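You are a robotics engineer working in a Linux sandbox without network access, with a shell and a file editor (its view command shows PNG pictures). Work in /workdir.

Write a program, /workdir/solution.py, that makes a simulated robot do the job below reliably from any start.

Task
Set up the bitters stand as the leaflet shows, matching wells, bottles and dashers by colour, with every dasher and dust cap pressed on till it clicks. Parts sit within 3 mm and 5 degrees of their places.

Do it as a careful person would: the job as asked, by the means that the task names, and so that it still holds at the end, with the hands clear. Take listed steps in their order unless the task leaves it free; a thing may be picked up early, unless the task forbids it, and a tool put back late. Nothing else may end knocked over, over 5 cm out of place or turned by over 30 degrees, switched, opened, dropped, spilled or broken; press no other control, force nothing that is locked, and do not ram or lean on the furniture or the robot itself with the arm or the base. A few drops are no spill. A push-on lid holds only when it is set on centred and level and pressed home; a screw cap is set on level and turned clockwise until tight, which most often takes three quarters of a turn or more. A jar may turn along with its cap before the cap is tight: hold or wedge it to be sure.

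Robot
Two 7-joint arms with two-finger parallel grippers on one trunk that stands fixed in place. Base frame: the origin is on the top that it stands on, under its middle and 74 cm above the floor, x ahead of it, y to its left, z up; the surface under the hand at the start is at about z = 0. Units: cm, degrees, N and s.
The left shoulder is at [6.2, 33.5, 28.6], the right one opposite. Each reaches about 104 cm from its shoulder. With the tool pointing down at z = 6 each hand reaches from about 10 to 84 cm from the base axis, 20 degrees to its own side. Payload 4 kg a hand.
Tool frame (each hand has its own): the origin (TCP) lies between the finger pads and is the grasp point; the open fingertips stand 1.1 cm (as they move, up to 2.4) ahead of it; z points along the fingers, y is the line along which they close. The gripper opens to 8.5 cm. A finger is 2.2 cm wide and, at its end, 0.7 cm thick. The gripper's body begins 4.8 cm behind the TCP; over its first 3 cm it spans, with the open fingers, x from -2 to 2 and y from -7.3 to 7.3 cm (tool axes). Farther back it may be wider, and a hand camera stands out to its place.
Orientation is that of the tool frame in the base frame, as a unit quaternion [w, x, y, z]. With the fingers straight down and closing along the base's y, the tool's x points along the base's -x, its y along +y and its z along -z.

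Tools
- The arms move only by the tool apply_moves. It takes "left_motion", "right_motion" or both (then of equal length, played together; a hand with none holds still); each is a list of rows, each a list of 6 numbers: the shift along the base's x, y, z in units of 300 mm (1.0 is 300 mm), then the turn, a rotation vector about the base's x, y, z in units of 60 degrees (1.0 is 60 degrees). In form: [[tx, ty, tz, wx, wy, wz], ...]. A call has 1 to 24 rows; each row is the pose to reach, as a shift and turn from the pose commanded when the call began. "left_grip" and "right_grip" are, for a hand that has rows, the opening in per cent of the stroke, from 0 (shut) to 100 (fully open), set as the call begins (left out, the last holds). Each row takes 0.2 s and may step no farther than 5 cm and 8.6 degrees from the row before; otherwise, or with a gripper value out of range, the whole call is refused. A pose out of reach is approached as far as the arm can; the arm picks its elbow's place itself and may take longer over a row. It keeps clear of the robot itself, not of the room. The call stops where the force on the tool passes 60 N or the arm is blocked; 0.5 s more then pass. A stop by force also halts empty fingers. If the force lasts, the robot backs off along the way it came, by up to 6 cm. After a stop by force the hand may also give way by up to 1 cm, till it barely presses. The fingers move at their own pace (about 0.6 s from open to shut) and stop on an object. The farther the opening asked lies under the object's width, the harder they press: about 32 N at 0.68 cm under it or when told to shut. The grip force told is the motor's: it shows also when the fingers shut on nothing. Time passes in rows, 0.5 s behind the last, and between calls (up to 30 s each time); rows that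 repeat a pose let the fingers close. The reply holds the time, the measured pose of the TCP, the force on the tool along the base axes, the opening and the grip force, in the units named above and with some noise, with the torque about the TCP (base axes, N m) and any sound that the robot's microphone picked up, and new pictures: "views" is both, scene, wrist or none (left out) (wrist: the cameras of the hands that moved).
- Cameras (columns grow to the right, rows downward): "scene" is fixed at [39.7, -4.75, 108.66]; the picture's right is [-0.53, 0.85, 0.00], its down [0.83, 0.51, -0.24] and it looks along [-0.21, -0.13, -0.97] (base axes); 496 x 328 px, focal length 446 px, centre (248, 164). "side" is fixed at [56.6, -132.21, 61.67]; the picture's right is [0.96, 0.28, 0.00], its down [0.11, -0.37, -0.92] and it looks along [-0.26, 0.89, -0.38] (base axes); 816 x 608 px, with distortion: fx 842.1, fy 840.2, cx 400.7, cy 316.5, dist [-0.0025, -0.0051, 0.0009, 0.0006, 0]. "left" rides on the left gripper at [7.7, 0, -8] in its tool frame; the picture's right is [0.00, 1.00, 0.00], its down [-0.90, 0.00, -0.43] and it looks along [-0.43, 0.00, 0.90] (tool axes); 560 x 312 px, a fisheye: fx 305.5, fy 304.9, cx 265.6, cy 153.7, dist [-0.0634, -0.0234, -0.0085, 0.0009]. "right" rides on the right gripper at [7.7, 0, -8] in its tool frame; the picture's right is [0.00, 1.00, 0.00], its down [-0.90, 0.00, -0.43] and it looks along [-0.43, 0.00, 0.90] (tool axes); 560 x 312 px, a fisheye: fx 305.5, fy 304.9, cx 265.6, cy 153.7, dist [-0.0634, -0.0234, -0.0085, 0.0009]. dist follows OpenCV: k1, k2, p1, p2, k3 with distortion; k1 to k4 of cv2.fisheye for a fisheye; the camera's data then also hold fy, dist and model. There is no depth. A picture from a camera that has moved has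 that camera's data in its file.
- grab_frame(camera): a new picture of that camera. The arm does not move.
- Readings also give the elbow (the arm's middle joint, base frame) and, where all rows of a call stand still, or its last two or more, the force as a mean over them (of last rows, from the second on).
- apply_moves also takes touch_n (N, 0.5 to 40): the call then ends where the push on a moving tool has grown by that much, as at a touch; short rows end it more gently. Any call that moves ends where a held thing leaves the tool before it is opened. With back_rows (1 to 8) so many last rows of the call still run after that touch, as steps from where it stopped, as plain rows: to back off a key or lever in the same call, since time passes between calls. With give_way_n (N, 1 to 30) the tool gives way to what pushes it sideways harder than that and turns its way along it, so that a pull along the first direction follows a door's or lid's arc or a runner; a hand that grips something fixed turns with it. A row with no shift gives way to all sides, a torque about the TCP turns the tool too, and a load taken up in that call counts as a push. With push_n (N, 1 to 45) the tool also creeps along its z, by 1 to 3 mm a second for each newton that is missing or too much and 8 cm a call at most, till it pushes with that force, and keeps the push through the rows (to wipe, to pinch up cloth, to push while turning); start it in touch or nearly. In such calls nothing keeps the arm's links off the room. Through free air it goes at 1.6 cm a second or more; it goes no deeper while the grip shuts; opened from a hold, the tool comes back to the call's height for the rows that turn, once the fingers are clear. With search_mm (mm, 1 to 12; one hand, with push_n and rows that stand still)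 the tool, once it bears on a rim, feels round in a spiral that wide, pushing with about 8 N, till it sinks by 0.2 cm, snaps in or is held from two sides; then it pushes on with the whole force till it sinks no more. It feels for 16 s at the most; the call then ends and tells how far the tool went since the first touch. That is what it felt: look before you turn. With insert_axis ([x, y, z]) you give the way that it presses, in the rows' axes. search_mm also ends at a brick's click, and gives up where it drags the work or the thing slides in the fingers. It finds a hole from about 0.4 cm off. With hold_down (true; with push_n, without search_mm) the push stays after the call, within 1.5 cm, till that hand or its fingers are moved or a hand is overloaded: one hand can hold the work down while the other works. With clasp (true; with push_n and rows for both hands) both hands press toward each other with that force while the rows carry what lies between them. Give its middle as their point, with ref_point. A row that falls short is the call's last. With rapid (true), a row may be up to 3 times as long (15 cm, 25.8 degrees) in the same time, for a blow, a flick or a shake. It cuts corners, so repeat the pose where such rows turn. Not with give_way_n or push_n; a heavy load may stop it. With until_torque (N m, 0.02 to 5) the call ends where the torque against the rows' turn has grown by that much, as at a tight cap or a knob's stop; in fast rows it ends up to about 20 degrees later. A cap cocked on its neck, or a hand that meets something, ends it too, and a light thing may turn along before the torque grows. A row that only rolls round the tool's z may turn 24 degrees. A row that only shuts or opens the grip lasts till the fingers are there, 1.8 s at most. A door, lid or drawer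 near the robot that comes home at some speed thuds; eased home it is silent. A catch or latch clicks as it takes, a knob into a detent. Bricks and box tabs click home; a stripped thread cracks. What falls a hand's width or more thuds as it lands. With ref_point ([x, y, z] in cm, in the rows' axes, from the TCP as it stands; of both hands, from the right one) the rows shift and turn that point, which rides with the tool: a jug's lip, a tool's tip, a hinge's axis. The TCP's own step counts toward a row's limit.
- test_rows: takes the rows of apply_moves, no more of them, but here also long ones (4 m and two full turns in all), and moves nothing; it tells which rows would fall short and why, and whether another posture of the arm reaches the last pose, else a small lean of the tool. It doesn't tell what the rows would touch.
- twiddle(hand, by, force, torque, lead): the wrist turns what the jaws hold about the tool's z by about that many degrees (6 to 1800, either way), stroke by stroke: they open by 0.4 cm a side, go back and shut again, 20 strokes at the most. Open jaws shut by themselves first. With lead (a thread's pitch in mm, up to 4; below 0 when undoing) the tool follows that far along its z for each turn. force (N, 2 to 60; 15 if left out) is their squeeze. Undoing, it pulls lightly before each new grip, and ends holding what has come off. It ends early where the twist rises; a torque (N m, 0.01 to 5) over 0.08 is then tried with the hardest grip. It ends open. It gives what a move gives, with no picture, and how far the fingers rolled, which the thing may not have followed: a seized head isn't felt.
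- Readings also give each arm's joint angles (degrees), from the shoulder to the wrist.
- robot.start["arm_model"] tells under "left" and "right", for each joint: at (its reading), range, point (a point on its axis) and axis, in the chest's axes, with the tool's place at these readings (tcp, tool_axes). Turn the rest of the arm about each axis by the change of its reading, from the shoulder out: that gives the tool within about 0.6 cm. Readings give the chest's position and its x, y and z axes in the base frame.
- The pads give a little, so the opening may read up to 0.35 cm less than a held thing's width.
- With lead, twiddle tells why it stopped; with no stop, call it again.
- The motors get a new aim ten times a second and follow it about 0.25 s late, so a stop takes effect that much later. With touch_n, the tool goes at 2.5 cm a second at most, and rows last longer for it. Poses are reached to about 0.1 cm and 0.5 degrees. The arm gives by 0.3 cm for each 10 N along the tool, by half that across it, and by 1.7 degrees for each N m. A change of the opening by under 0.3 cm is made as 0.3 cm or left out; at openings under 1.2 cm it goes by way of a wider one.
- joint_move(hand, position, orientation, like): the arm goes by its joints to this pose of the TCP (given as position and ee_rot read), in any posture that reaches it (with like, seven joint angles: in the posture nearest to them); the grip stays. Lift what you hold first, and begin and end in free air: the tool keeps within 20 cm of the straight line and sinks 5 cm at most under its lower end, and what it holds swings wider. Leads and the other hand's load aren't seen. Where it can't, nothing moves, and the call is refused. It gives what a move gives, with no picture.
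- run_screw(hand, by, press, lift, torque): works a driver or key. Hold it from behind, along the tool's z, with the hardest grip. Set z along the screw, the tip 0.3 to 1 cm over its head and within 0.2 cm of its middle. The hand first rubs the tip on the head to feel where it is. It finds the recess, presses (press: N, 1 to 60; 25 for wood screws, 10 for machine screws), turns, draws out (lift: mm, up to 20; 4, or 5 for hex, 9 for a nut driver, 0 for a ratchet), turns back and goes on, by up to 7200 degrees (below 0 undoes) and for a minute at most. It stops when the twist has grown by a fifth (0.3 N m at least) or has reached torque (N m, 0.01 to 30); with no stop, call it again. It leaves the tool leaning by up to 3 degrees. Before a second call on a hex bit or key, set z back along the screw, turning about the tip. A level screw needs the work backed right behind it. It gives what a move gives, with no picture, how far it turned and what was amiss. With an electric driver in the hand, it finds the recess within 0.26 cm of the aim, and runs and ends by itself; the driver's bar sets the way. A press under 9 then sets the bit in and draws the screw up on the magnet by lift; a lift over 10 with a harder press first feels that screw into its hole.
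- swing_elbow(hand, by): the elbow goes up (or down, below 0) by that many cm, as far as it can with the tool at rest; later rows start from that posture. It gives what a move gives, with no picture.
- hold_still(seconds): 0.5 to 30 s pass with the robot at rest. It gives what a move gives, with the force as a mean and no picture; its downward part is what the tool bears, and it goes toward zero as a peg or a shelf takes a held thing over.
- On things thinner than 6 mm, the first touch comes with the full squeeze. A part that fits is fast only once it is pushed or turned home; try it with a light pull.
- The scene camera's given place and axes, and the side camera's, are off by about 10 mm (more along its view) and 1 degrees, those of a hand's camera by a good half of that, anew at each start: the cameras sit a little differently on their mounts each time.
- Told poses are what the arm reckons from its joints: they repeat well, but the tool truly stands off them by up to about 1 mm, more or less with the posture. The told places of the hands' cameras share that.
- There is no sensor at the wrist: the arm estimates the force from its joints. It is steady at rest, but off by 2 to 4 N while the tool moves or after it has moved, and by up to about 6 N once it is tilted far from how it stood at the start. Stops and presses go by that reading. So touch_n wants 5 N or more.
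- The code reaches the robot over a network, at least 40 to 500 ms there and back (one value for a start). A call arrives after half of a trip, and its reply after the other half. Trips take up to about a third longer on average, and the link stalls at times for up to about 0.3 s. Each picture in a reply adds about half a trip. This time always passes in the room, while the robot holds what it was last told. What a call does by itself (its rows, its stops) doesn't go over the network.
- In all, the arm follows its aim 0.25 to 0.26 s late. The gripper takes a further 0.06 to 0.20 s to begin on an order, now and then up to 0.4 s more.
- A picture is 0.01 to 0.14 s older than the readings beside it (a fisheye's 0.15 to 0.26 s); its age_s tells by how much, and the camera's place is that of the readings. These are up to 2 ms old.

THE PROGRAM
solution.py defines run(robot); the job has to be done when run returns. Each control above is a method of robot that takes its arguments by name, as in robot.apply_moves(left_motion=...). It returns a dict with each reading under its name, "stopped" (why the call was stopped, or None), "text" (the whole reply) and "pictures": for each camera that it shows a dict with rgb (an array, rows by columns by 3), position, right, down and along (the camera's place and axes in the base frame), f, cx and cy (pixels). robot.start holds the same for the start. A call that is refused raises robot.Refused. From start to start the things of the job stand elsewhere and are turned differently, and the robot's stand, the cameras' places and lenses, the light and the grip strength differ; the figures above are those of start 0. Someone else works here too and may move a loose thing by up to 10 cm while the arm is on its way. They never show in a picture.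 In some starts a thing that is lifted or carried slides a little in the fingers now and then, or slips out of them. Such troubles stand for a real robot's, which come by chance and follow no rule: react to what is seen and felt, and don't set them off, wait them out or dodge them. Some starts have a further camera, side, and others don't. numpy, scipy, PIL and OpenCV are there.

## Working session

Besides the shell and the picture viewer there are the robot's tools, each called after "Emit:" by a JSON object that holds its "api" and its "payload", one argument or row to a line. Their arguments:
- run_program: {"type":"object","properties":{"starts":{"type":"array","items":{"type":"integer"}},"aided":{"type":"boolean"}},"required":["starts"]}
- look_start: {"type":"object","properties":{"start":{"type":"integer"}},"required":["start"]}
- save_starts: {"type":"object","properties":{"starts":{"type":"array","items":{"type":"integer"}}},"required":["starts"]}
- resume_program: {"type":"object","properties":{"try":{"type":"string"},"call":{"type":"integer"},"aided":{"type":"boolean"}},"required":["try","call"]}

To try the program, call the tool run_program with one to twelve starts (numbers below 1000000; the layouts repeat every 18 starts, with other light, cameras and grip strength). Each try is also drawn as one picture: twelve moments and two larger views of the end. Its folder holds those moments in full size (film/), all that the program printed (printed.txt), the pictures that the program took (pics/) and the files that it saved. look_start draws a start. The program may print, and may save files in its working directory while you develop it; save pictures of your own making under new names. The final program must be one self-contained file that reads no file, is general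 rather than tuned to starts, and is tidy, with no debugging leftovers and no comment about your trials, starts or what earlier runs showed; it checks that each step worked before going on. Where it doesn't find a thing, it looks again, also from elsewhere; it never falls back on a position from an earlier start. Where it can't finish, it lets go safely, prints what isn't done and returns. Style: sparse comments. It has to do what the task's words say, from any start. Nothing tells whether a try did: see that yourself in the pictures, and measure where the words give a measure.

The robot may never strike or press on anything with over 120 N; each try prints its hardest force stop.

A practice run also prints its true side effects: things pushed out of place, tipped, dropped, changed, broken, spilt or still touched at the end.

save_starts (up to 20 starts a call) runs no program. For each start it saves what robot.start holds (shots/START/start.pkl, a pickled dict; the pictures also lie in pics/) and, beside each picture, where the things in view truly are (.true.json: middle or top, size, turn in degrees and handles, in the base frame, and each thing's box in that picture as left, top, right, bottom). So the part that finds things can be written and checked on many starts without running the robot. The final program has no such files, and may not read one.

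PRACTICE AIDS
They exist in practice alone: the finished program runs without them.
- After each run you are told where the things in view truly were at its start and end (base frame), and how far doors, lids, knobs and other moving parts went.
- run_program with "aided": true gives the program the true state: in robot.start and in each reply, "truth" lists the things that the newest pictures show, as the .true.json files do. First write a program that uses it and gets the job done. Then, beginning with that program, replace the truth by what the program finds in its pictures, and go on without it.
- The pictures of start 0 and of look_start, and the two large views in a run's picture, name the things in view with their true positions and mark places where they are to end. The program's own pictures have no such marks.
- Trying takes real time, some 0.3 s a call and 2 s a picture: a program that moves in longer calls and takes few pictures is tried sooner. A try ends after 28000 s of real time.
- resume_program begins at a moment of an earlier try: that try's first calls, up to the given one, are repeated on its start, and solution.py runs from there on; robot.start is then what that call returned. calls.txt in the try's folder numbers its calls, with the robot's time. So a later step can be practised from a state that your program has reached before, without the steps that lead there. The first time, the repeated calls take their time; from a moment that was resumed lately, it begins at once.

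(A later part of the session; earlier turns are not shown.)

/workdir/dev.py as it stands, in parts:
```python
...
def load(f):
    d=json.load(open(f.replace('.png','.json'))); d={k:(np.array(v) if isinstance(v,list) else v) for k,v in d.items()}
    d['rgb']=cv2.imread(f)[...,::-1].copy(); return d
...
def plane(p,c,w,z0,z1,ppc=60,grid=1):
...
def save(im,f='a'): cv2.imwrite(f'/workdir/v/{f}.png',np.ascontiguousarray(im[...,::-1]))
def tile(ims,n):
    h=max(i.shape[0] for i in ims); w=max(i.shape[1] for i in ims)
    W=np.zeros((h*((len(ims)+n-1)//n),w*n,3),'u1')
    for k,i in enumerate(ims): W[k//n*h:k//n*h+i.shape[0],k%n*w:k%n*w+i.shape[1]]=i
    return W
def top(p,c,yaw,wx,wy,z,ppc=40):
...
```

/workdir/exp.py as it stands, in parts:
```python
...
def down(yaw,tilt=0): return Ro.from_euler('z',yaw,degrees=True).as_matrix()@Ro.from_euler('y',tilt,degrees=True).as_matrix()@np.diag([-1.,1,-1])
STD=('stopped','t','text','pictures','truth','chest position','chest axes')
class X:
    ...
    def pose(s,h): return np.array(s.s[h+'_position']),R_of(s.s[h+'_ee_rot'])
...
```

```bash
cd /workdir
cat > motion.py <<'EOF'
import numpy as np
from scipy.spatial.transform import Rotation

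UP = np.array([0.0, 0.0, 1.0])
STROKE = 8.5


class Trouble(Exception):
    """A step did not work."""


def unit(v):
    return v / np.linalg.norm(v, axis=-1, keepdims=True)


def heading(deg):
    a = np.radians(deg)
    return np.stack([np.cos(a), np.sin(a), 0 * a], -1)


def bearing(v):
    return np.degrees(np.arctan2(v[..., 1], v[..., 0]))


def attitude(yaw, tilt):
    """Tool axes as columns. A positive tilt raises the camera's side."""
    yaw, tilt = np.broadcast_arrays(yaw, np.radians(tilt))
    h, c, s = heading(yaw), np.cos(tilt)[..., None], np.sin(tilt)[..., None]
    return np.stack([s * UP - c * h, np.cross(UP, h), -s * h - c * UP], -1)


def rotvec(matrix):
    return Rotation.from_matrix(matrix).as_rotvec(degrees=True)


def rotation(vec):
    return Rotation.from_rotvec(vec, degrees=True).as_matrix()


def between(poses, step=4.4, turn=7.5):
    """Poses (x, y, z, yaw, tilt) along a chain of straight legs, without the first."""
    out = []
    for a, b in zip(poses[:-1], poses[1:]):
        d = b - a
        n = int(np.ceil(max(np.linalg.norm(d[:3]) / step, np.linalg.norm(d[3:]) / turn, 1e-6)))
        out += [a + d * (i + 1) / n for i in range(n)]
    return np.array(out)


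class Arm:
    def __init__(self, robot, name):
        self.robot, self.name = robot, name
        self.reply = robot.start
        model = robot.start["arm_model"][name]
        points = np.array(model["point"]) @ np.array(robot.start["chest axes"]) + robot.start["chest position"]
        self.shoulder = points[1]
        self.upper = np.linalg.norm(points[3] - points[1])
        self.fore = np.linalg.norm(points[5] - points[3])
        self.hand = np.linalg.norm(np.subtract(model["tcp"], model["point"][5]))
        self.sense = -np.sign(np.dot(model["axis"][6], model["tool_axes"][2]))
        self.side = np.sign(self.shoulder[1])
        self.heard = ""
        self.sync()

    def read(self, what):
        return np.array(self.reply[f"{self.name}_{what}"])

    @property
    def tcp(self):
        return self.read("position")

    @property
    def axes(self):
        return Rotation.from_quat(np.roll(self.read("ee_rot"), -1)).as_matrix()

    @property
    def opening(self):
        return float(self.read("opening"))

    def sync(self):
        """Take the measured pose for the commanded one."""
        self.aim, self.aim_axes = self.tcp, self.axes
        yaw = bearing(self.axes[:, 1]) - 90
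        tilt = np.degrees(np.arctan2(self.axes[2, 0], -self.axes[2, 2]))
        self.pose = np.r_[self.tcp, yaw, tilt]
        wound = self.azimuth(self.pose) + 180 + self.sense * self.read("joint angles")[6]
        self.pose[3] += 360 * np.round((wound - yaw) / 360)

    def wrist(self, poses):
        return poses[..., :3] - self.hand * attitude(poses[..., 3], poses[..., 4])[..., 2]

    def azimuth(self, poses):
        return bearing(self.wrist(poses) - self.shoulder)

    def unwound(self, poses):
        """The same poses with the yaw that the last joint can turn to."""
        poses = np.array(poses, float)
        azimuth = self.azimuth(poses)
        poses[..., 3] = azimuth + (poses[..., 3] - azimuth) % 360
        return poses

    def elbow(self, poses):
        span = self.wrist(poses) - self.shoulder
        d = np.linalg.norm(span, axis=-1, keepdims=True)
        along = (self.upper ** 2 - self.fore ** 2 + d ** 2) / (2 * d)
        out = np.sqrt(np.maximum(self.upper ** 2 - along ** 2, 0))
        return self.shoulder + along * span / d + out * unit(UP - span * span[..., 2:] / d ** 2)

    def rows(self, poses):
        turns = rotvec(attitude(poses[:, 3], poses[:, 4]) @ self.aim_axes.T)
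        return np.c_[(poses[:, :3] - self.aim) / 30, turns / 60].tolist()

    def send(self, poses, grip=None, **options):
        if grip is not None:
            options[f"{self.name}_grip"] = float(np.clip(grip / STROKE * 100, 0, 100))
        self.reply = self.robot.apply_moves(**{f"{self.name}_motion": self.rows(poses)}, **options)
        self.pose = poses[-1].copy()
        self.aim, self.aim_axes = self.pose[:3].copy(), attitude(*self.pose[3:])
        if self.reply["stopped"] or np.linalg.norm(self.tcp - self.aim) > 1:
            self.sync()
            raise Trouble(f"the {self.name} arm was stopped: {self.reply['stopped']}")
        self.aim += 0.3 * (self.tcp - self.aim)
        self.aim_axes = rotation(0.3 * rotvec(self.axes @ self.aim_axes.T)) @ self.aim_axes

    def move(self, *poses, step=4.4, grip=None, rest=0):
        path = between([self.pose, *poses], step)
        path = np.vstack([path] + [path[-1]] * rest)
        for part in np.array_split(path, int(np.ceil(len(path) / 22))):
            self.send(part, grip)
            grip = None
EOF
cat > solution.py <<'EOF'
import sys, pickle; sys.path.insert(0,'/workdir')
from motion import *
np.set_printoptions(precision=1,suppress=True,linewidth=200)
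SURVEY=[(46,22,36,90,0),(30,21,36,180,0),(30,26,36,270,0),(48,24,36,200,0),(52,16,36,330,0)]
def run(robot):
    arms={n:Arm(robot,n) for n in ('left','right')}; log=[]
    def shot(a,tag):
        g=robot.grab_frame(camera=a.name)
        log.append(dict(tag=tag,hand=a.name,pic=g['pictures'][a.name],truth=g['truth'],pose=a.pose.copy(),reply={k:v for k,v in a.reply.items() if k not in('pictures','text','truth')},elbow=a.elbow(a.pose)))
    def mirrored(a,p):
        p=np.array(p,float); p[1]*=a.side; p[3]*=a.side; return a.unwound(p)
    order=sorted(arms.values(),key=lambda a:a.side*a.pose[1])
    for a in order: a.move(np.r_[a.pose[:2],37,a.pose[3:]])
    for a in order: a.move(mirrored(a,(34,34,40,150,0)))
    for a in order:
        for p in SURVEY:
            a.move(mirrored(a,p),rest=1); shot(a,'survey')
        a.move(mirrored(a,(30,38,44,180,0)))
    st=[t for l in log for t in l['truth'] if t['name']=='bitters stand'][-1]
    c=np.array(st['centre']); 
    for a in order:
        az=bearing(c-a.shoulder)
        a.move(a.unwound(np.r_[c[:2],36,az+50,0]))
        for rel,tilt,z,back in ((50,0,24,0),(115,15,22,3),(180,0,24,0),(245,15,22,3),(310,0,24,0)):
            p=np.r_[c[:2]+back*heading(az+rel)[:2],z,az+rel,tilt]
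            a.move(a.unwound(p),rest=1); shot(a,'calib')
        a.move(np.r_[a.pose[:2],38,a.pose[3:]]); a.move(mirrored(a,(30,38,44,180,0)))
    pickle.dump(log,open('log.pkl','wb'))
EOF
```

```text
(no output)
```

Emit:
{"api": "run_program", "payload": {
  "starts": [17],
  "aided": true
}}

```text
start 17: the program crashed; ended at 102 s after 53 calls; force stops 0; side effects: none; picture: runs/008_start17/film.png
truly, at the start (base frame, cm): bitters stand middle [47.4, 5.0, 2.1], turned 4.0 degrees; red bitters bottle middle [27.7, -24.5, 6.8], turned -80.0 degrees; green bitters bottle middle [11.4, 5.1, 6.8], turned 90.0 degrees; yellow bitters bottle middle [6.2, -15.6, 6.8], turned -166.0 degrees; purple bitters bottle middle [25.4, 9.7, 6.8], turned 126.0 degrees; red dasher middle [74.9, -4.7, 3.0], turned -14.0 degrees; dust cap middle [54.2, -2.5, 1.1], turned -120.0 degrees; green dasher middle [50.5, -2.6, 1.3], turned 2.0 degrees; dust cap middle [76.3, 0.6, 1.1], turned 148.0 degrees; yellow dasher middle [68.5, -9.2, 3.6], turned -173.0 degrees; dust cap middle [70.6, -2.9, 1.1], turned -76.0 degrees; purple dasher middle [56.0, -2.9, 1.3], turned -1.0 degrees; dust cap middle [71.8, 9.2, 1.1], turned -129.0 degrees; leaflet middle [46.5, 28.1, 13.3], turned 0.0 degrees; drying block middle [59.9, -10.2, 1.0], turned 7.0 degrees
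truly, at the end (base frame, cm): bitters stand middle [47.4, 5.0, 2.1], turned 4.0 degrees; red bitters bottle middle [27.7, -24.5, 6.8], turned -80.0 degrees; green bitters bottle middle [11.4, 5.1, 6.8], turned 90.0 degrees; yellow bitters bottle middle [6.2, -15.6, 6.8], turned -166.0 degrees; purple bitters bottle middle [25.4, 9.7, 6.8], turned 126.0 degrees; red dasher middle [74.9, -4.7, 3.0], turned -14.0 degrees; dust cap middle [54.2, -2.5, 1.1], turned -120.0 degrees; green dasher middle [50.5, -2.6, 1.3], turned 2.0 degrees; dust cap middle [76.3, 0.6, 1.1], turned 148.0 degrees; yellow dasher middle [68.5, -9.2, 3.6], turned -173.0 degrees; dust cap middle [70.6, -2.9, 1.1], turned -76.0 degrees; purple dasher middle [56.0, -2.9, 1.3], turned -1.0 degrees; dust cap middle [71.8, 9.2, 1.1], turned -129.0 degrees; leaflet middle [46.5, 28.1, 13.3], turned 0.0 degrees
Traceback (most recent call last):
  File "solution.py", line 27, in run
    a.move(np.r_[a.pose[:2],38,a.pose[3:]]); a.move(mirrored(a,(30,38,44,180,0)))
                                             ~~~~~~^^^^^^^^^^^^^^^^^^^^^^^^^^^^^^
  File "/workdir/motion.py", line 129, in move
    self.send(part, grip)
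    ~~~~~~~~~^^^^^^^^^^^^
  File "/workdir/motion.py", line 121, in send
    raise Trouble(f"the {self.name} arm was stopped: {self.reply['stopped']}")
motion.Trouble: the left arm was stopped: stopped in row 13 (left hand): the arm was blocked (upper arm on something outside); the commanded pose is now the measured one
```

```bash
cd /workdir; python3 -c "
from dev import *
d=sorted(glob.glob('runs/*'))[-1]
L=pickle.load(open(d+'/log.pkl','rb'))
for l in L: h=l['hand']; print(h[0],l['pose'].round(0),l['reply'][h+'_joint angles'],l['reply'][h+'_elbow'],l['elbow'].round(0),(l['reply'][h+'_position']-l['pose'][:3]).round(2))
save(tile([cv2.resize(l['pic']['rgb'],None,fx=.7,fy=.7,interpolation=cv2.INTER_AREA) for l in L],5))
"
```

```text
Traceback (most recent call last):
  File "<string>", line 4, in <module>
    L=pickle.load(open(d+'/log.pkl','rb'))
                  ~~~~^^^^^^^^^^^^^^^^^^^
FileNotFoundError: [Errno 2] No such file or directory: 'runs/008_start17/log.pkl'
```

View /workdir/v/a.png

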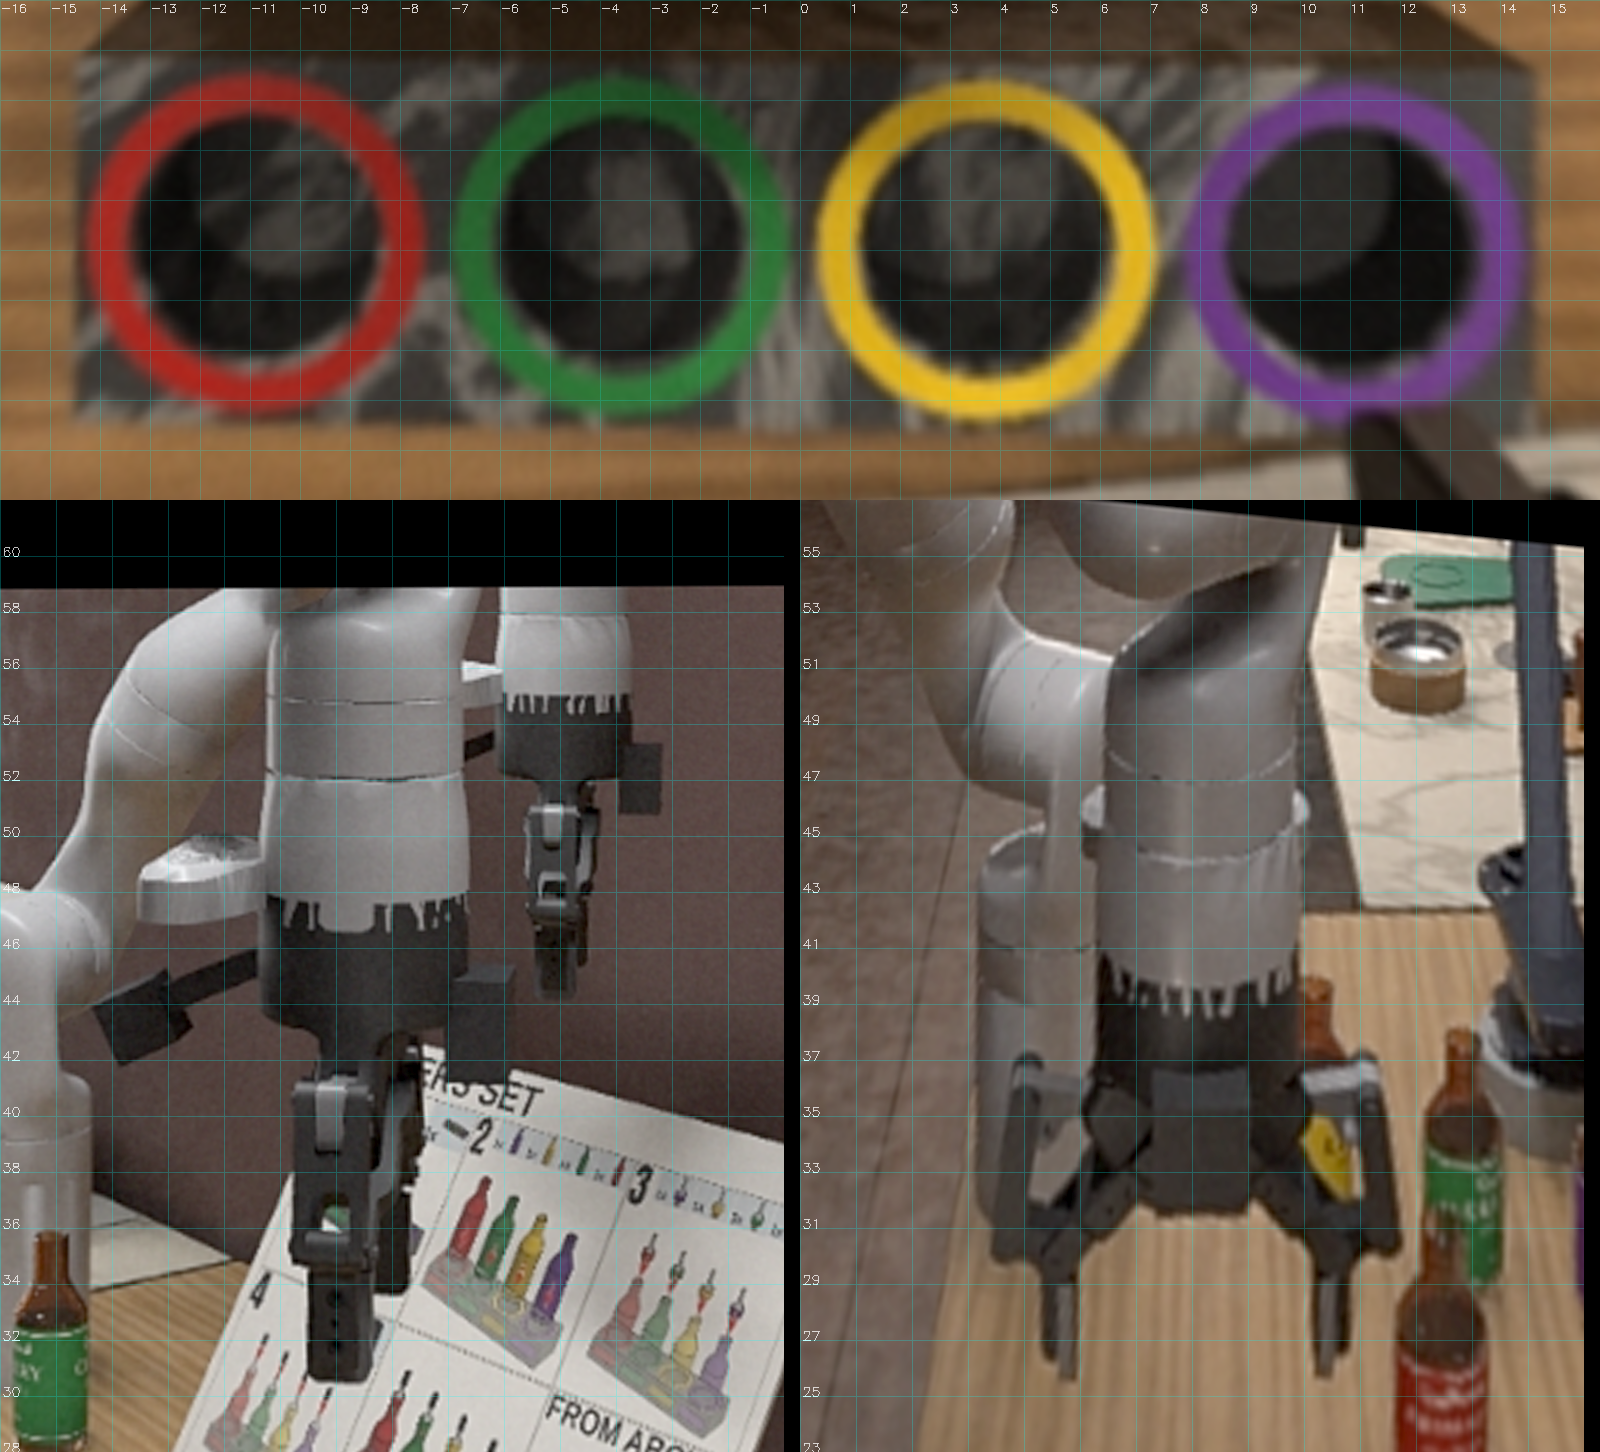

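View /workdir/runs/008_start17/film.png

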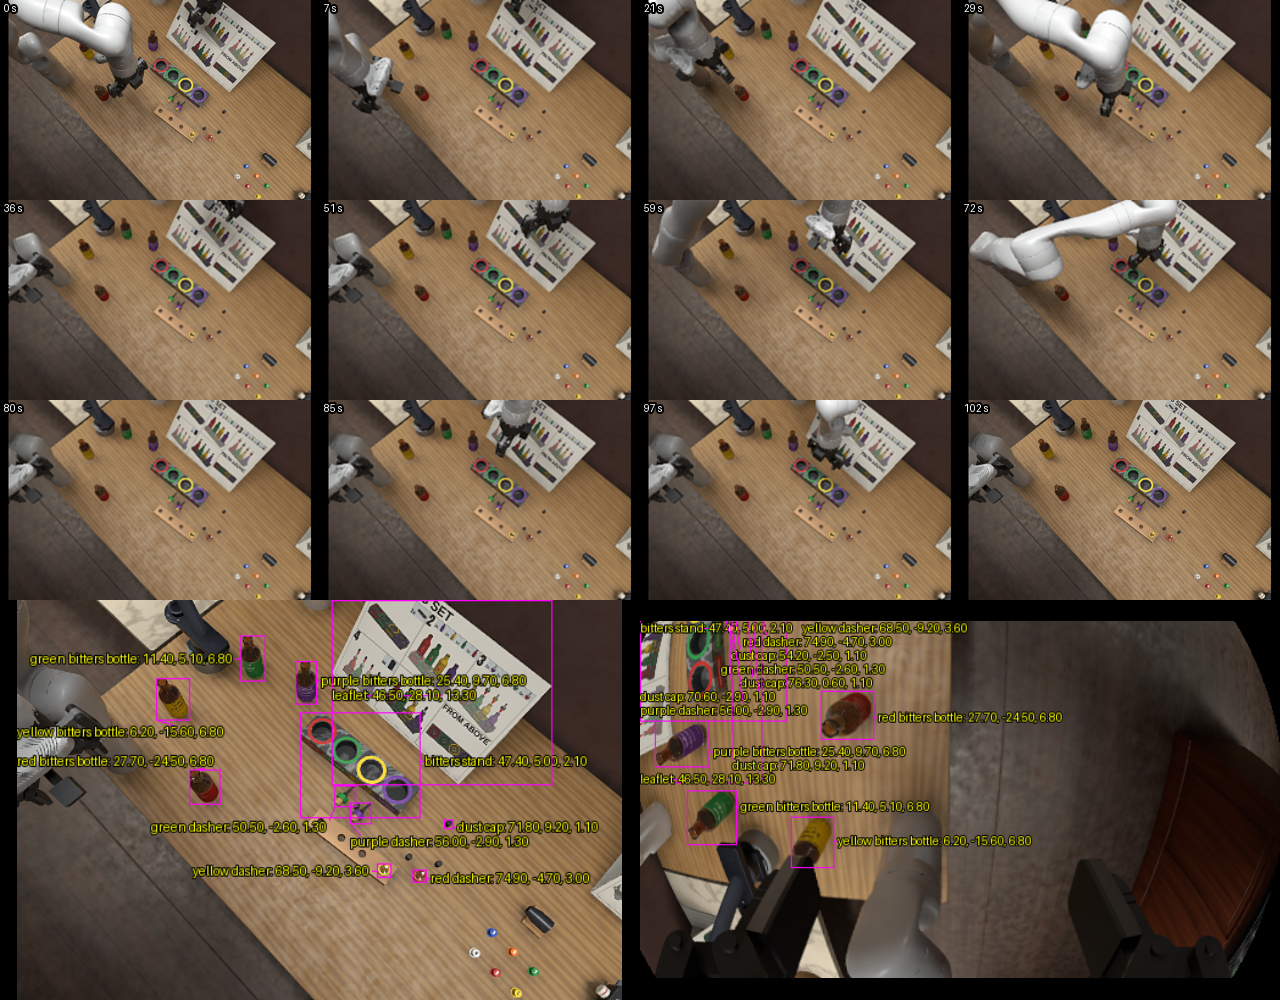

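```bash
cd /workdir; python3 -c "
from dev import *
fs=sorted(glob.glob('runs/008_start17/pics/*.png'))[4:]
save(tile([cv2.resize(load(f)['rgb'],None,fx=.6,fy=.6,interpolation=cv2.INTER_AREA) for f in fs],5))
"
```

```text
(no output)
```

View /workdir/v/a.png

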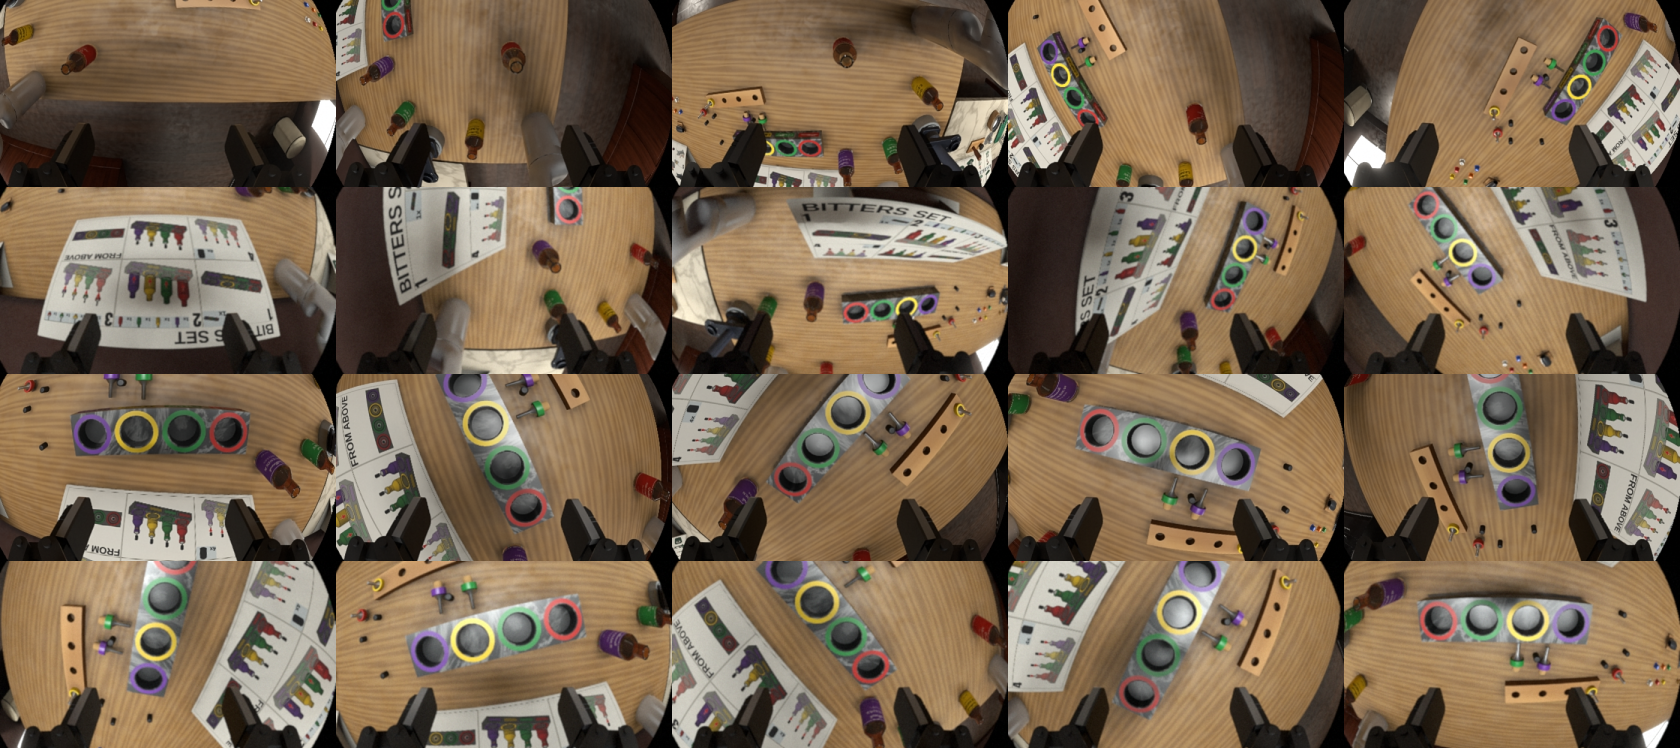

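```bash
cd /workdir; cat > rec.py <<'EOF'
import pickle, time, numpy as np
class Rec:
    "dev wrapper: records all calls"
    def __init__(s,robot): s.r=robot; s.start=robot.start; s.Refused=robot.Refused; s.log=[]; s.n=0
    def __getattr__(s,name):
        f=getattr(s.r,name)
        def g(**k):
            t=time.time(); r=f(**k); s.n+=1
            s.log.append(dict(n=s.n,call=name,args=k,dt=time.time()-t,reply={a:b for a,b in r.items() if a!='pictures'},pics={c:{a:b for a,b in p.items() if a!='rgb'} for c,p in r.get('pictures',{}).items()}))
            return r
        return g
    def dump(s): pickle.dump(dict(start={a:b for a,b in s.start.items() if a!='pictures'},log=s.log),open('rec.pkl','wb'))
EOF
cat > solution.py <<'EOF'
import sys, pickle; sys.path.insert(0,'/workdir')
from motion import *
from rec import Rec
np.set_printoptions(precision=1,suppress=True,linewidth=200)
def run(robot):
    robot=Rec(robot)
    try: go(robot)
    finally: robot.dump()
def go(robot):
    arms={n:Arm(robot,n) for n in ('left','right')}
    def mirrored(a,p):
        p=np.array(p,float); p[1]*=a.side; p[3]*=a.side; return a.unwound(p)
    order=sorted(arms.values(),key=lambda a:a.side*a.pose[1])
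    for a in order: a.move(np.r_[a.pose[:2],37,a.pose[3:]])
    for a in order: a.move(mirrored(a,(34,34,40,150,0)))
    def show(a,tag): print(tag,a.name[0],a.pose.round(0),a.read('joint angles'),a.read('elbow'),a.elbow(a.pose).round(0),a.reply['t'])
    a=arms['right']
    for p in [(46,22,36,90,0),(30,21,36,180,0),(30,26,36,270,0),(48,24,36,200,0),(52,16,36,330,0),(40,-5,22,20,0),(40,-5,22,180,0),(40,-5,22,270,0),(20,20,22,270,25),(20,20,22,60,25),(30,30,10,60,-25)]:
        a.move(mirrored(a,p)); show(a,'')
    r=robot.swing_elbow(hand='right',by=20); a.reply=r; show(a,'swing'); print(r['text'].split('\n')[-1],r['stopped'],a.tcp)
    r=robot.swing_elbow(hand='right',by=20); a.reply=r; show(a,'swing'); print(r['text'].split('\n')[-1],r['stopped'],a.tcp)
    a.move(mirrored(a,(35,30,38,180,0))); show(a,'')
    p=mirrored(a,(45,10,38,90,0)); q=Rotation.from_matrix(attitude(*p[3:])).as_quat()
    r=robot.joint_move(hand='right',position=list(p[:3]),orientation=list(np.roll(q,1)),like=[30,20,0,70,0,90,60]); a.reply=r; show(a,'jm'); print(r['text'].split('\n')[-1],r['stopped'],a.tcp)
EOF
```

```text
(no output)
```

Emit:
{"api": "run_program", "payload": {
  "starts": [9]
}}

```text
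start 9: the program crashed; ended at 51 s after 16 calls; force stops 0; side effects: none; picture: runs/009_start9/film.png
truly, at the start (base frame, cm): bitters stand middle [42.2, 11.5, 2.1], turned 85.0 degrees; red bitters bottle middle [35.0, 39.2, 6.8], turned -104.0 degrees; green bitters bottle middle [32.2, 47.8, 6.8], turned 88.0 degrees; yellow bitters bottle middle [19.4, 51.0, 6.8], turned -134.0 degrees; purple bitters bottle middle [20.2, 21.3, 6.8], turned -5.0 degrees; red dasher middle [11.8, -2.7, 3.0], turned -1.0 degrees; dust cap middle [31.8, -4.9, 1.1], turned 161.0 degrees; green dasher middle [27.3, 17.2, 3.0], turned -117.0 degrees; dust cap middle [32.8, -19.7, 1.1], turned 58.0 degrees; yellow dasher middle [38.2, -12.3, 3.0], turned -106.0 degrees; dust cap middle [46.1, -8.9, 1.1], turned -153.0 degrees; purple dasher middle [20.4, 5.4, 3.0], turned -123.0 degrees; dust cap middle [45.0, -18.9, 1.1], turned 32.0 degrees; leaflet middle [60.1, 13.9, 13.3], turned -89.0 degrees; drying block middle [22.3, -12.0, 1.0], turned -90.0 degrees
truly, at the end (base frame, cm): bitters stand middle [42.2, 11.5, 2.1], turned 85.0 degrees; red bitters bottle middle [35.0, 39.2, 6.8], turned -104.0 degrees; green bitters bottle middle [32.2, 47.8, 6.8], turned 88.0 degrees; yellow bitters bottle middle [19.4, 51.0, 6.8], turned -134.0 degrees; purple bitters bottle middle [20.2, 21.3, 6.8], turned -5.0 degrees; red dasher middle [11.8, -2.7, 3.0], turned -1.0 degrees; dust cap middle [31.8, -4.9, 1.1], turned 161.0 degrees; green dasher middle [27.3, 17.2, 3.0], turned -117.0 degrees; dust cap middle [32.8, -19.7, 1.1], turned 58.0 degrees; yellow dasher middle [38.2, -12.3, 3.0], turned -106.0 degrees; dust cap middle [46.1, -8.9, 1.1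], turned -153.0 degrees; purple dasher middle [20.4, 5.4, 3.0], turned -123.0 degrees; dust cap middle [45.0, -18.9, 1.1], turned 32.0 degrees; drying block middle [22.3, -12.0, 1.0], turned -90.0 degrees; white button middle [21.8, -39.0, 0.9], turned -90.0 degrees; blue button middle [27.6, -39.0, 0.9], turned -90.0 degrees
 r [ 46. -22.  36. 270.   0.] [11.7 14.3 -4.8 80.4  1.1 85.5 73.5] [ 16.2 -31.4  69.4] [ 16. -31.  69.] 14.1
 r [ 30. -21.  36. 180.   0.] [ 19.   -5.9  -6.4 102.2  -0.6  83.5 -25.4] [  2.  -34.9  70.4] [  2. -36.  70.] 17.2
 r [ 30. -26.  36.  90.   0.] [   5.8   -8.6   -8.4  104.4   -1.3   84.  -104. ] [ -0.3 -34.2  70.2] [  0. -35.  70.] 20.2
 r [ 48. -24.  36. 160.   0.] [  7.3  16.5  -6.4  77.3   1.8  86.6 -33.6] [ 17.9 -32.   68.9] [ 17. -31.  69.] 23.1
 r [ 52. -16.  36.  30.   0.] [  30.    25.1   16.8   65.1   -6.8   91.  -164.9] [ 21.9 -24.5  66.6] [ 23. -27.  67.] 27.3
 r [ 40.   5.  22. 340.   0.] [ 19.6  41.7 -53.7  79.1  33.6  75.9  85.6] [ 32.3 -24.5  60.4] [ 21. -17.  64.] 37.0
 r [ 40.   5.  22. 180.   0.] [ 39.3  32.2 -14.4  80.1   8.   68.8 -54.5] [ 23.6 -19.3  64.3] [ 21. -17.  64.] 42.0
 r [40.  5. 22. 90.  0.] [  53.1   31.1    8.2   80.8   -4.4   68.4 -134.6] [ 19.5 -15.9  64.6] [ 21. -17.  64.] 45.0
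 r [ 20. -20.  22.  90.  25.] [  68.6    7.2    7.8  122.8   11.6   72.4 -156.5] [  8.5 -28.2  70.3] [  9. -28.  70.] 47.3
Traceback (most recent call last):
  File "solution.py", line 7, in run
    try: go(robot)
         ~~^^^^^^^
  File "solution.py", line 19, in go
    a.move(mirrored(a,p)); show(a,'')
    ~~~~~~^^^^^^^^^^^^^^^
  File "/workdir/motion.py", line 129, in move
    self.send(part, grip)
    ~~~~~~~~~^^^^^^^^^^^^
  File "/workdir/motion.py", line 116, in send
    self.reply = self.robot.apply_moves(**{f"{self.name}_motion": self.rows(poses)}, **options)
                 ~~~~~~~~~~~~~~~~~~~~~~^^^^^^^^^^^^^^^^^^^^^^^^^^^^^^^^^^^^^^^^^^^^^^^^^^^^^^^^
  File "/workdir/rec.py", line 8, in g
    t=time.time(); r=f(**k); s.n+=1
                     ~^^^^^
Refused: row 1 steps farther than a row can; nothing moved
```

```bash
cd /workdir; python3 -c "
from dev import *
L=pickle.load(open('runs/009_start9/rec.pkl','rb'))['log']
for l in L[-2:]: r=l['reply']; print(r['right_position'],r['right_ee_rot'],r['right_joint angles'],r['text'].split('\n')[-1][:200], round(l['dt'],2),len(l['args']['right_motion']))
fs=sorted(glob.glob('runs/008_start17/pics/*.png'))[4:]
a=top(load(fs[5]),[46,35],0,30,20,0,10); b=top(load(fs[1]),[5,0],0,30,20,0,10)
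c=plane(load('shots/13/pics/000_side.png'),[0,0],18,-2,38,16,2); d=plane(load('shots/12/pics/000_side.png'),[0,0],18,-2,38,16,2)
print(load('shots/13/pics/000_side.png')['position'],load('shots/12/pics/000_side.png')['position'])
e=top(load('shots/7/pics/000_side.png'),[0,0],0,18,20,10,10)
save(np.vstack([np.hstack([a,e])[:,:960],np.hstack([c[:,:480],d[:,96:]])]))
"
cat > solution.py <<'EOF'
import sys, pickle; sys.path.insert(0,'/workdir')
from motion import *
from rec import Rec
np.set_printoptions(precision=1,suppress=True,linewidth=200)
def run(robot):
    arms={n:Arm(robot,n) for n in ('left','right')}
    def mirrored(a,p):
        p=np.array(p,float); p[1]*=a.side; p[3]*=a.side; return a.unwound(p)
    for a in arms.values(): a.move(np.r_[a.pose[:2],37,a.pose[3:]])
    def show(a,tag): print(tag,a.name[0],a.pose.round(0),a.read('joint angles'),a.read('elbow'),a.elbow(a.pose).round(0),a.reply['t'])
    def jm(a,p):
        q=Rotation.from_matrix(attitude(*p[3:])).as_quat(); az=a.azimuth(p); e=a.elbow(p); w=a.wrist(p); h=heading(az)
        ang=lambda v: np.degrees(np.arctan2(v@h,v[2]))
        q2=ang(e-a.shoulder); q4=ang(w-e)%360-q2
        like=[a.sense*az,q2,0,q4,0,180-q2-q4,a.sense*(p[3]-az-180)]
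        try: a.reply=robot.joint_move(hand=a.name,position=list(p[:3]),orientation=list(np.roll(q,1)),like=[float(x) for x in like])
        except robot.Refused as e: print('refused',p,e); return
        a.sync(); show(a,'jm'); print('   ',np.array(like),(a.tcp-p[:3])*10,a.reply['text'].split('\n')[-1][:100])
    jm(arms['left'],mirrored(arms['left'],(12,60,42,260,0)))
    a=arms['right']
    for p in [(46,22,36,90,0),(46,22,36,330,0),(20,20,36,180,0),(15,30,36,180,0),(15,-25,36,180,0),(62,0,36,180,0),(10,0,36,90,0)]:
        jm(a,mirrored(a,p))
EOF
```

```text
[19.98, -20.0, 22.06] [-0.151, -0.69, 0.691, -0.154] [68.6, 7.2, 7.8, 122.8, 11.6, 72.4, -156.5] chest axes: [[1.0, 0.0, 0.0], [0.0, 1.0, 0.0], [0.0, 0.0, 1.0]] 1.24 8
[20.01, -19.93, 22.02] [-0.015, 0.973, 0.076, 0.218] [69.9, -20.4, -8.9, 145.0, 27.4, 49.6, -86.5] chest axes: [[1.0, 0.0, 0.0], [0.0, 1.0, 0.0], [0.0, 0.0, 1.0]] 2.52 14
[ 32.86 -79.31  44.21] [-30.75  53.88  50.82]
```

Emit:
{"api": "run_program", "payload": {
  "starts": [9]
}}

```text
start 9: the program ran to its end; ended at 41 s after 10 calls; force stops 0; side effects: none; picture: runs/010_start9/film.png
truly, at the start (base frame, cm): bitters stand middle [42.2, 11.5, 2.1], turned 85.0 degrees; red bitters bottle middle [35.0, 39.2, 6.8], turned -104.0 degrees; green bitters bottle middle [32.2, 47.8, 6.8], turned 88.0 degrees; yellow bitters bottle middle [19.4, 51.0, 6.8], turned -134.0 degrees; purple bitters bottle middle [20.2, 21.3, 6.8], turned -5.0 degrees; red dasher middle [11.8, -2.7, 3.0], turned -1.0 degrees; dust cap middle [31.8, -4.9, 1.1], turned 161.0 degrees; green dasher middle [27.3, 17.2, 3.0], turned -117.0 degrees; dust cap middle [32.8, -19.7, 1.1], turned 58.0 degrees; yellow dasher middle [38.2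, -12.3, 3.0], turned -106.0 degrees; dust cap middle [46.1, -8.9, 1.1], turned -153.0 degrees; purple dasher middle [20.4, 5.4, 3.0], turned -123.0 degrees; dust cap middle [45.0, -18.9, 1.1], turned 32.0 degrees; leaflet middle [60.1, 13.9, 13.3], turned -89.0 degrees; drying block middle [22.3, -12.0, 1.0], turned -90.0 degrees
truly, at the end (base frame, cm): bitters stand middle [42.2, 11.5, 2.1], turned 85.0 degrees; red bitters bottle middle [35.0, 39.2, 6.8], turned -104.0 degrees; green bitters bottle middle [32.2, 47.8, 6.8], turned 88.0 degrees; yellow bitters bottle middle [19.4, 51.0, 6.8], turned -134.0 degrees; purple bitters bottle middle [20.2, 21.3, 6.8], turned -5.0 degrees; red dasher middle [11.8, -2.7, 3.0], turned -1.0 degrees; dust cap middle [31.8, -4.9, 1.1], turned 161.0 degrees; green dasher middle [27.3, 17.2, 3.0], turned -117.0 degrees; dust cap middle [32.8, -19.7, 1.1], turned 58.0 degrees; yellow dasher middle [38.2, -12.3, 3.0], turned -106.0 degrees; dust cap middle [46.1, -8.9, 1.1], turned -153.0 degrees; purple dasher middle [20.4, 5.4, 3.0], turned -123.0 degrees; dust cap middle [45.0, -18.9, 1.1], turned 32.0 degrees; drying block middle [22.3, -12.0, 1.0], turned -90.0 degrees
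jm l [ 12.  60.  42. 260.  -0.] [-74.3  -5.1   2.9  90.6   0.3  94.4  -2.7] [ 4.5 29.6 70.5] [ 5. 30. 70.] 10.9
    [-76.6  -5.5   0.   91.    0.   94.5  -3.4] [ 0.   0.  -0.2] chest axes: [[1.0, 0.0, 0.0], [0.0, 1.0, 0.0], [0.0, 0.0, 1.0]]
jm r [ 46. -22.  36. 270.  -0.] [16.8 13.9  1.9 80.6 -0.2 85.5 75.1] [ 15.9 -30.6  69.4] [ 16. -31.  69.] 14.8
    [16.1 13.8  0.  80.8  0.  85.4 73.9] [-0.2  0.2 -0.6] chest axes: [[1.0, 0.0, 0.0], [0.0, 1.0, 0.0], [0.0, 0.0, 1.0]]
jm r [ 46. -22.  36.  30.   0.] [  16.1   13.9    1.1   80.5   -0.2   85.6 -164.8] [ 15.9 -30.7  69.4] [ 16. -31.  69.] 27.7
    [  16.1   13.8    0.    80.8    0.    85.4 -166.1] [0.  0.2 0.3] chest axes: [[1.0, 0.0, 0.0], [0.0, 1.0, 0.0], [0.0, 0.0, 1.0]]
jm r [ 20. -20.  36. 180.   0.] [ 42.4 -17.1   0.1 110.5  -0.1  86.5 -42.4] [ -2.8 -41.7  68.8] [ -2. -42.  69.] 34.6
    [ 44.4 -16.7   0.  110.3   0.   86.5 -44.4] [0.2 0.  0.1] chest axes: [[1.0, 0.0, 0.0], [0.0, 1.0, 0.0], [0.0, 0.0, 1.0]]
jm r [ 15. -30.  36. 180.  -0.] [ 20.5 -31.5   1.  116.9   0.4  94.5 -19.7] [-14.4 -41.2  64.5] [-14. -42.  64.] 36.6
    [ 21.7 -31.4   0.  116.9   0.   94.5 -21.7] [-0.6  0.1  0.1] chest axes: [[1.0, 0.0, 0.0], [0.0, 1.0, 0.0], [0.0, 0.0, 1.0]]
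refused [ 15.  25.  36. 180.   0.] it found no way there; nothing moved
refused [ 62.  -0.  36. 180.   0.] it found no way there; nothing moved
jm r [ 10.  -0.  36. 270.  -0.] [77.   3.1 -6.4 93.6  0.5 83.6  6.5] [  7.  -30.9  70.6] [  7. -31.  71.] 40.6
    [83.6  3.4  0.  93.3  0.  83.3  6.4] [ 0.1 -0.1 -0.1] chest axes: [[1.0, 0.0, 0.0], [0.0, 1.0, 0.0], [0.0, 0.0, 1.0]]
```

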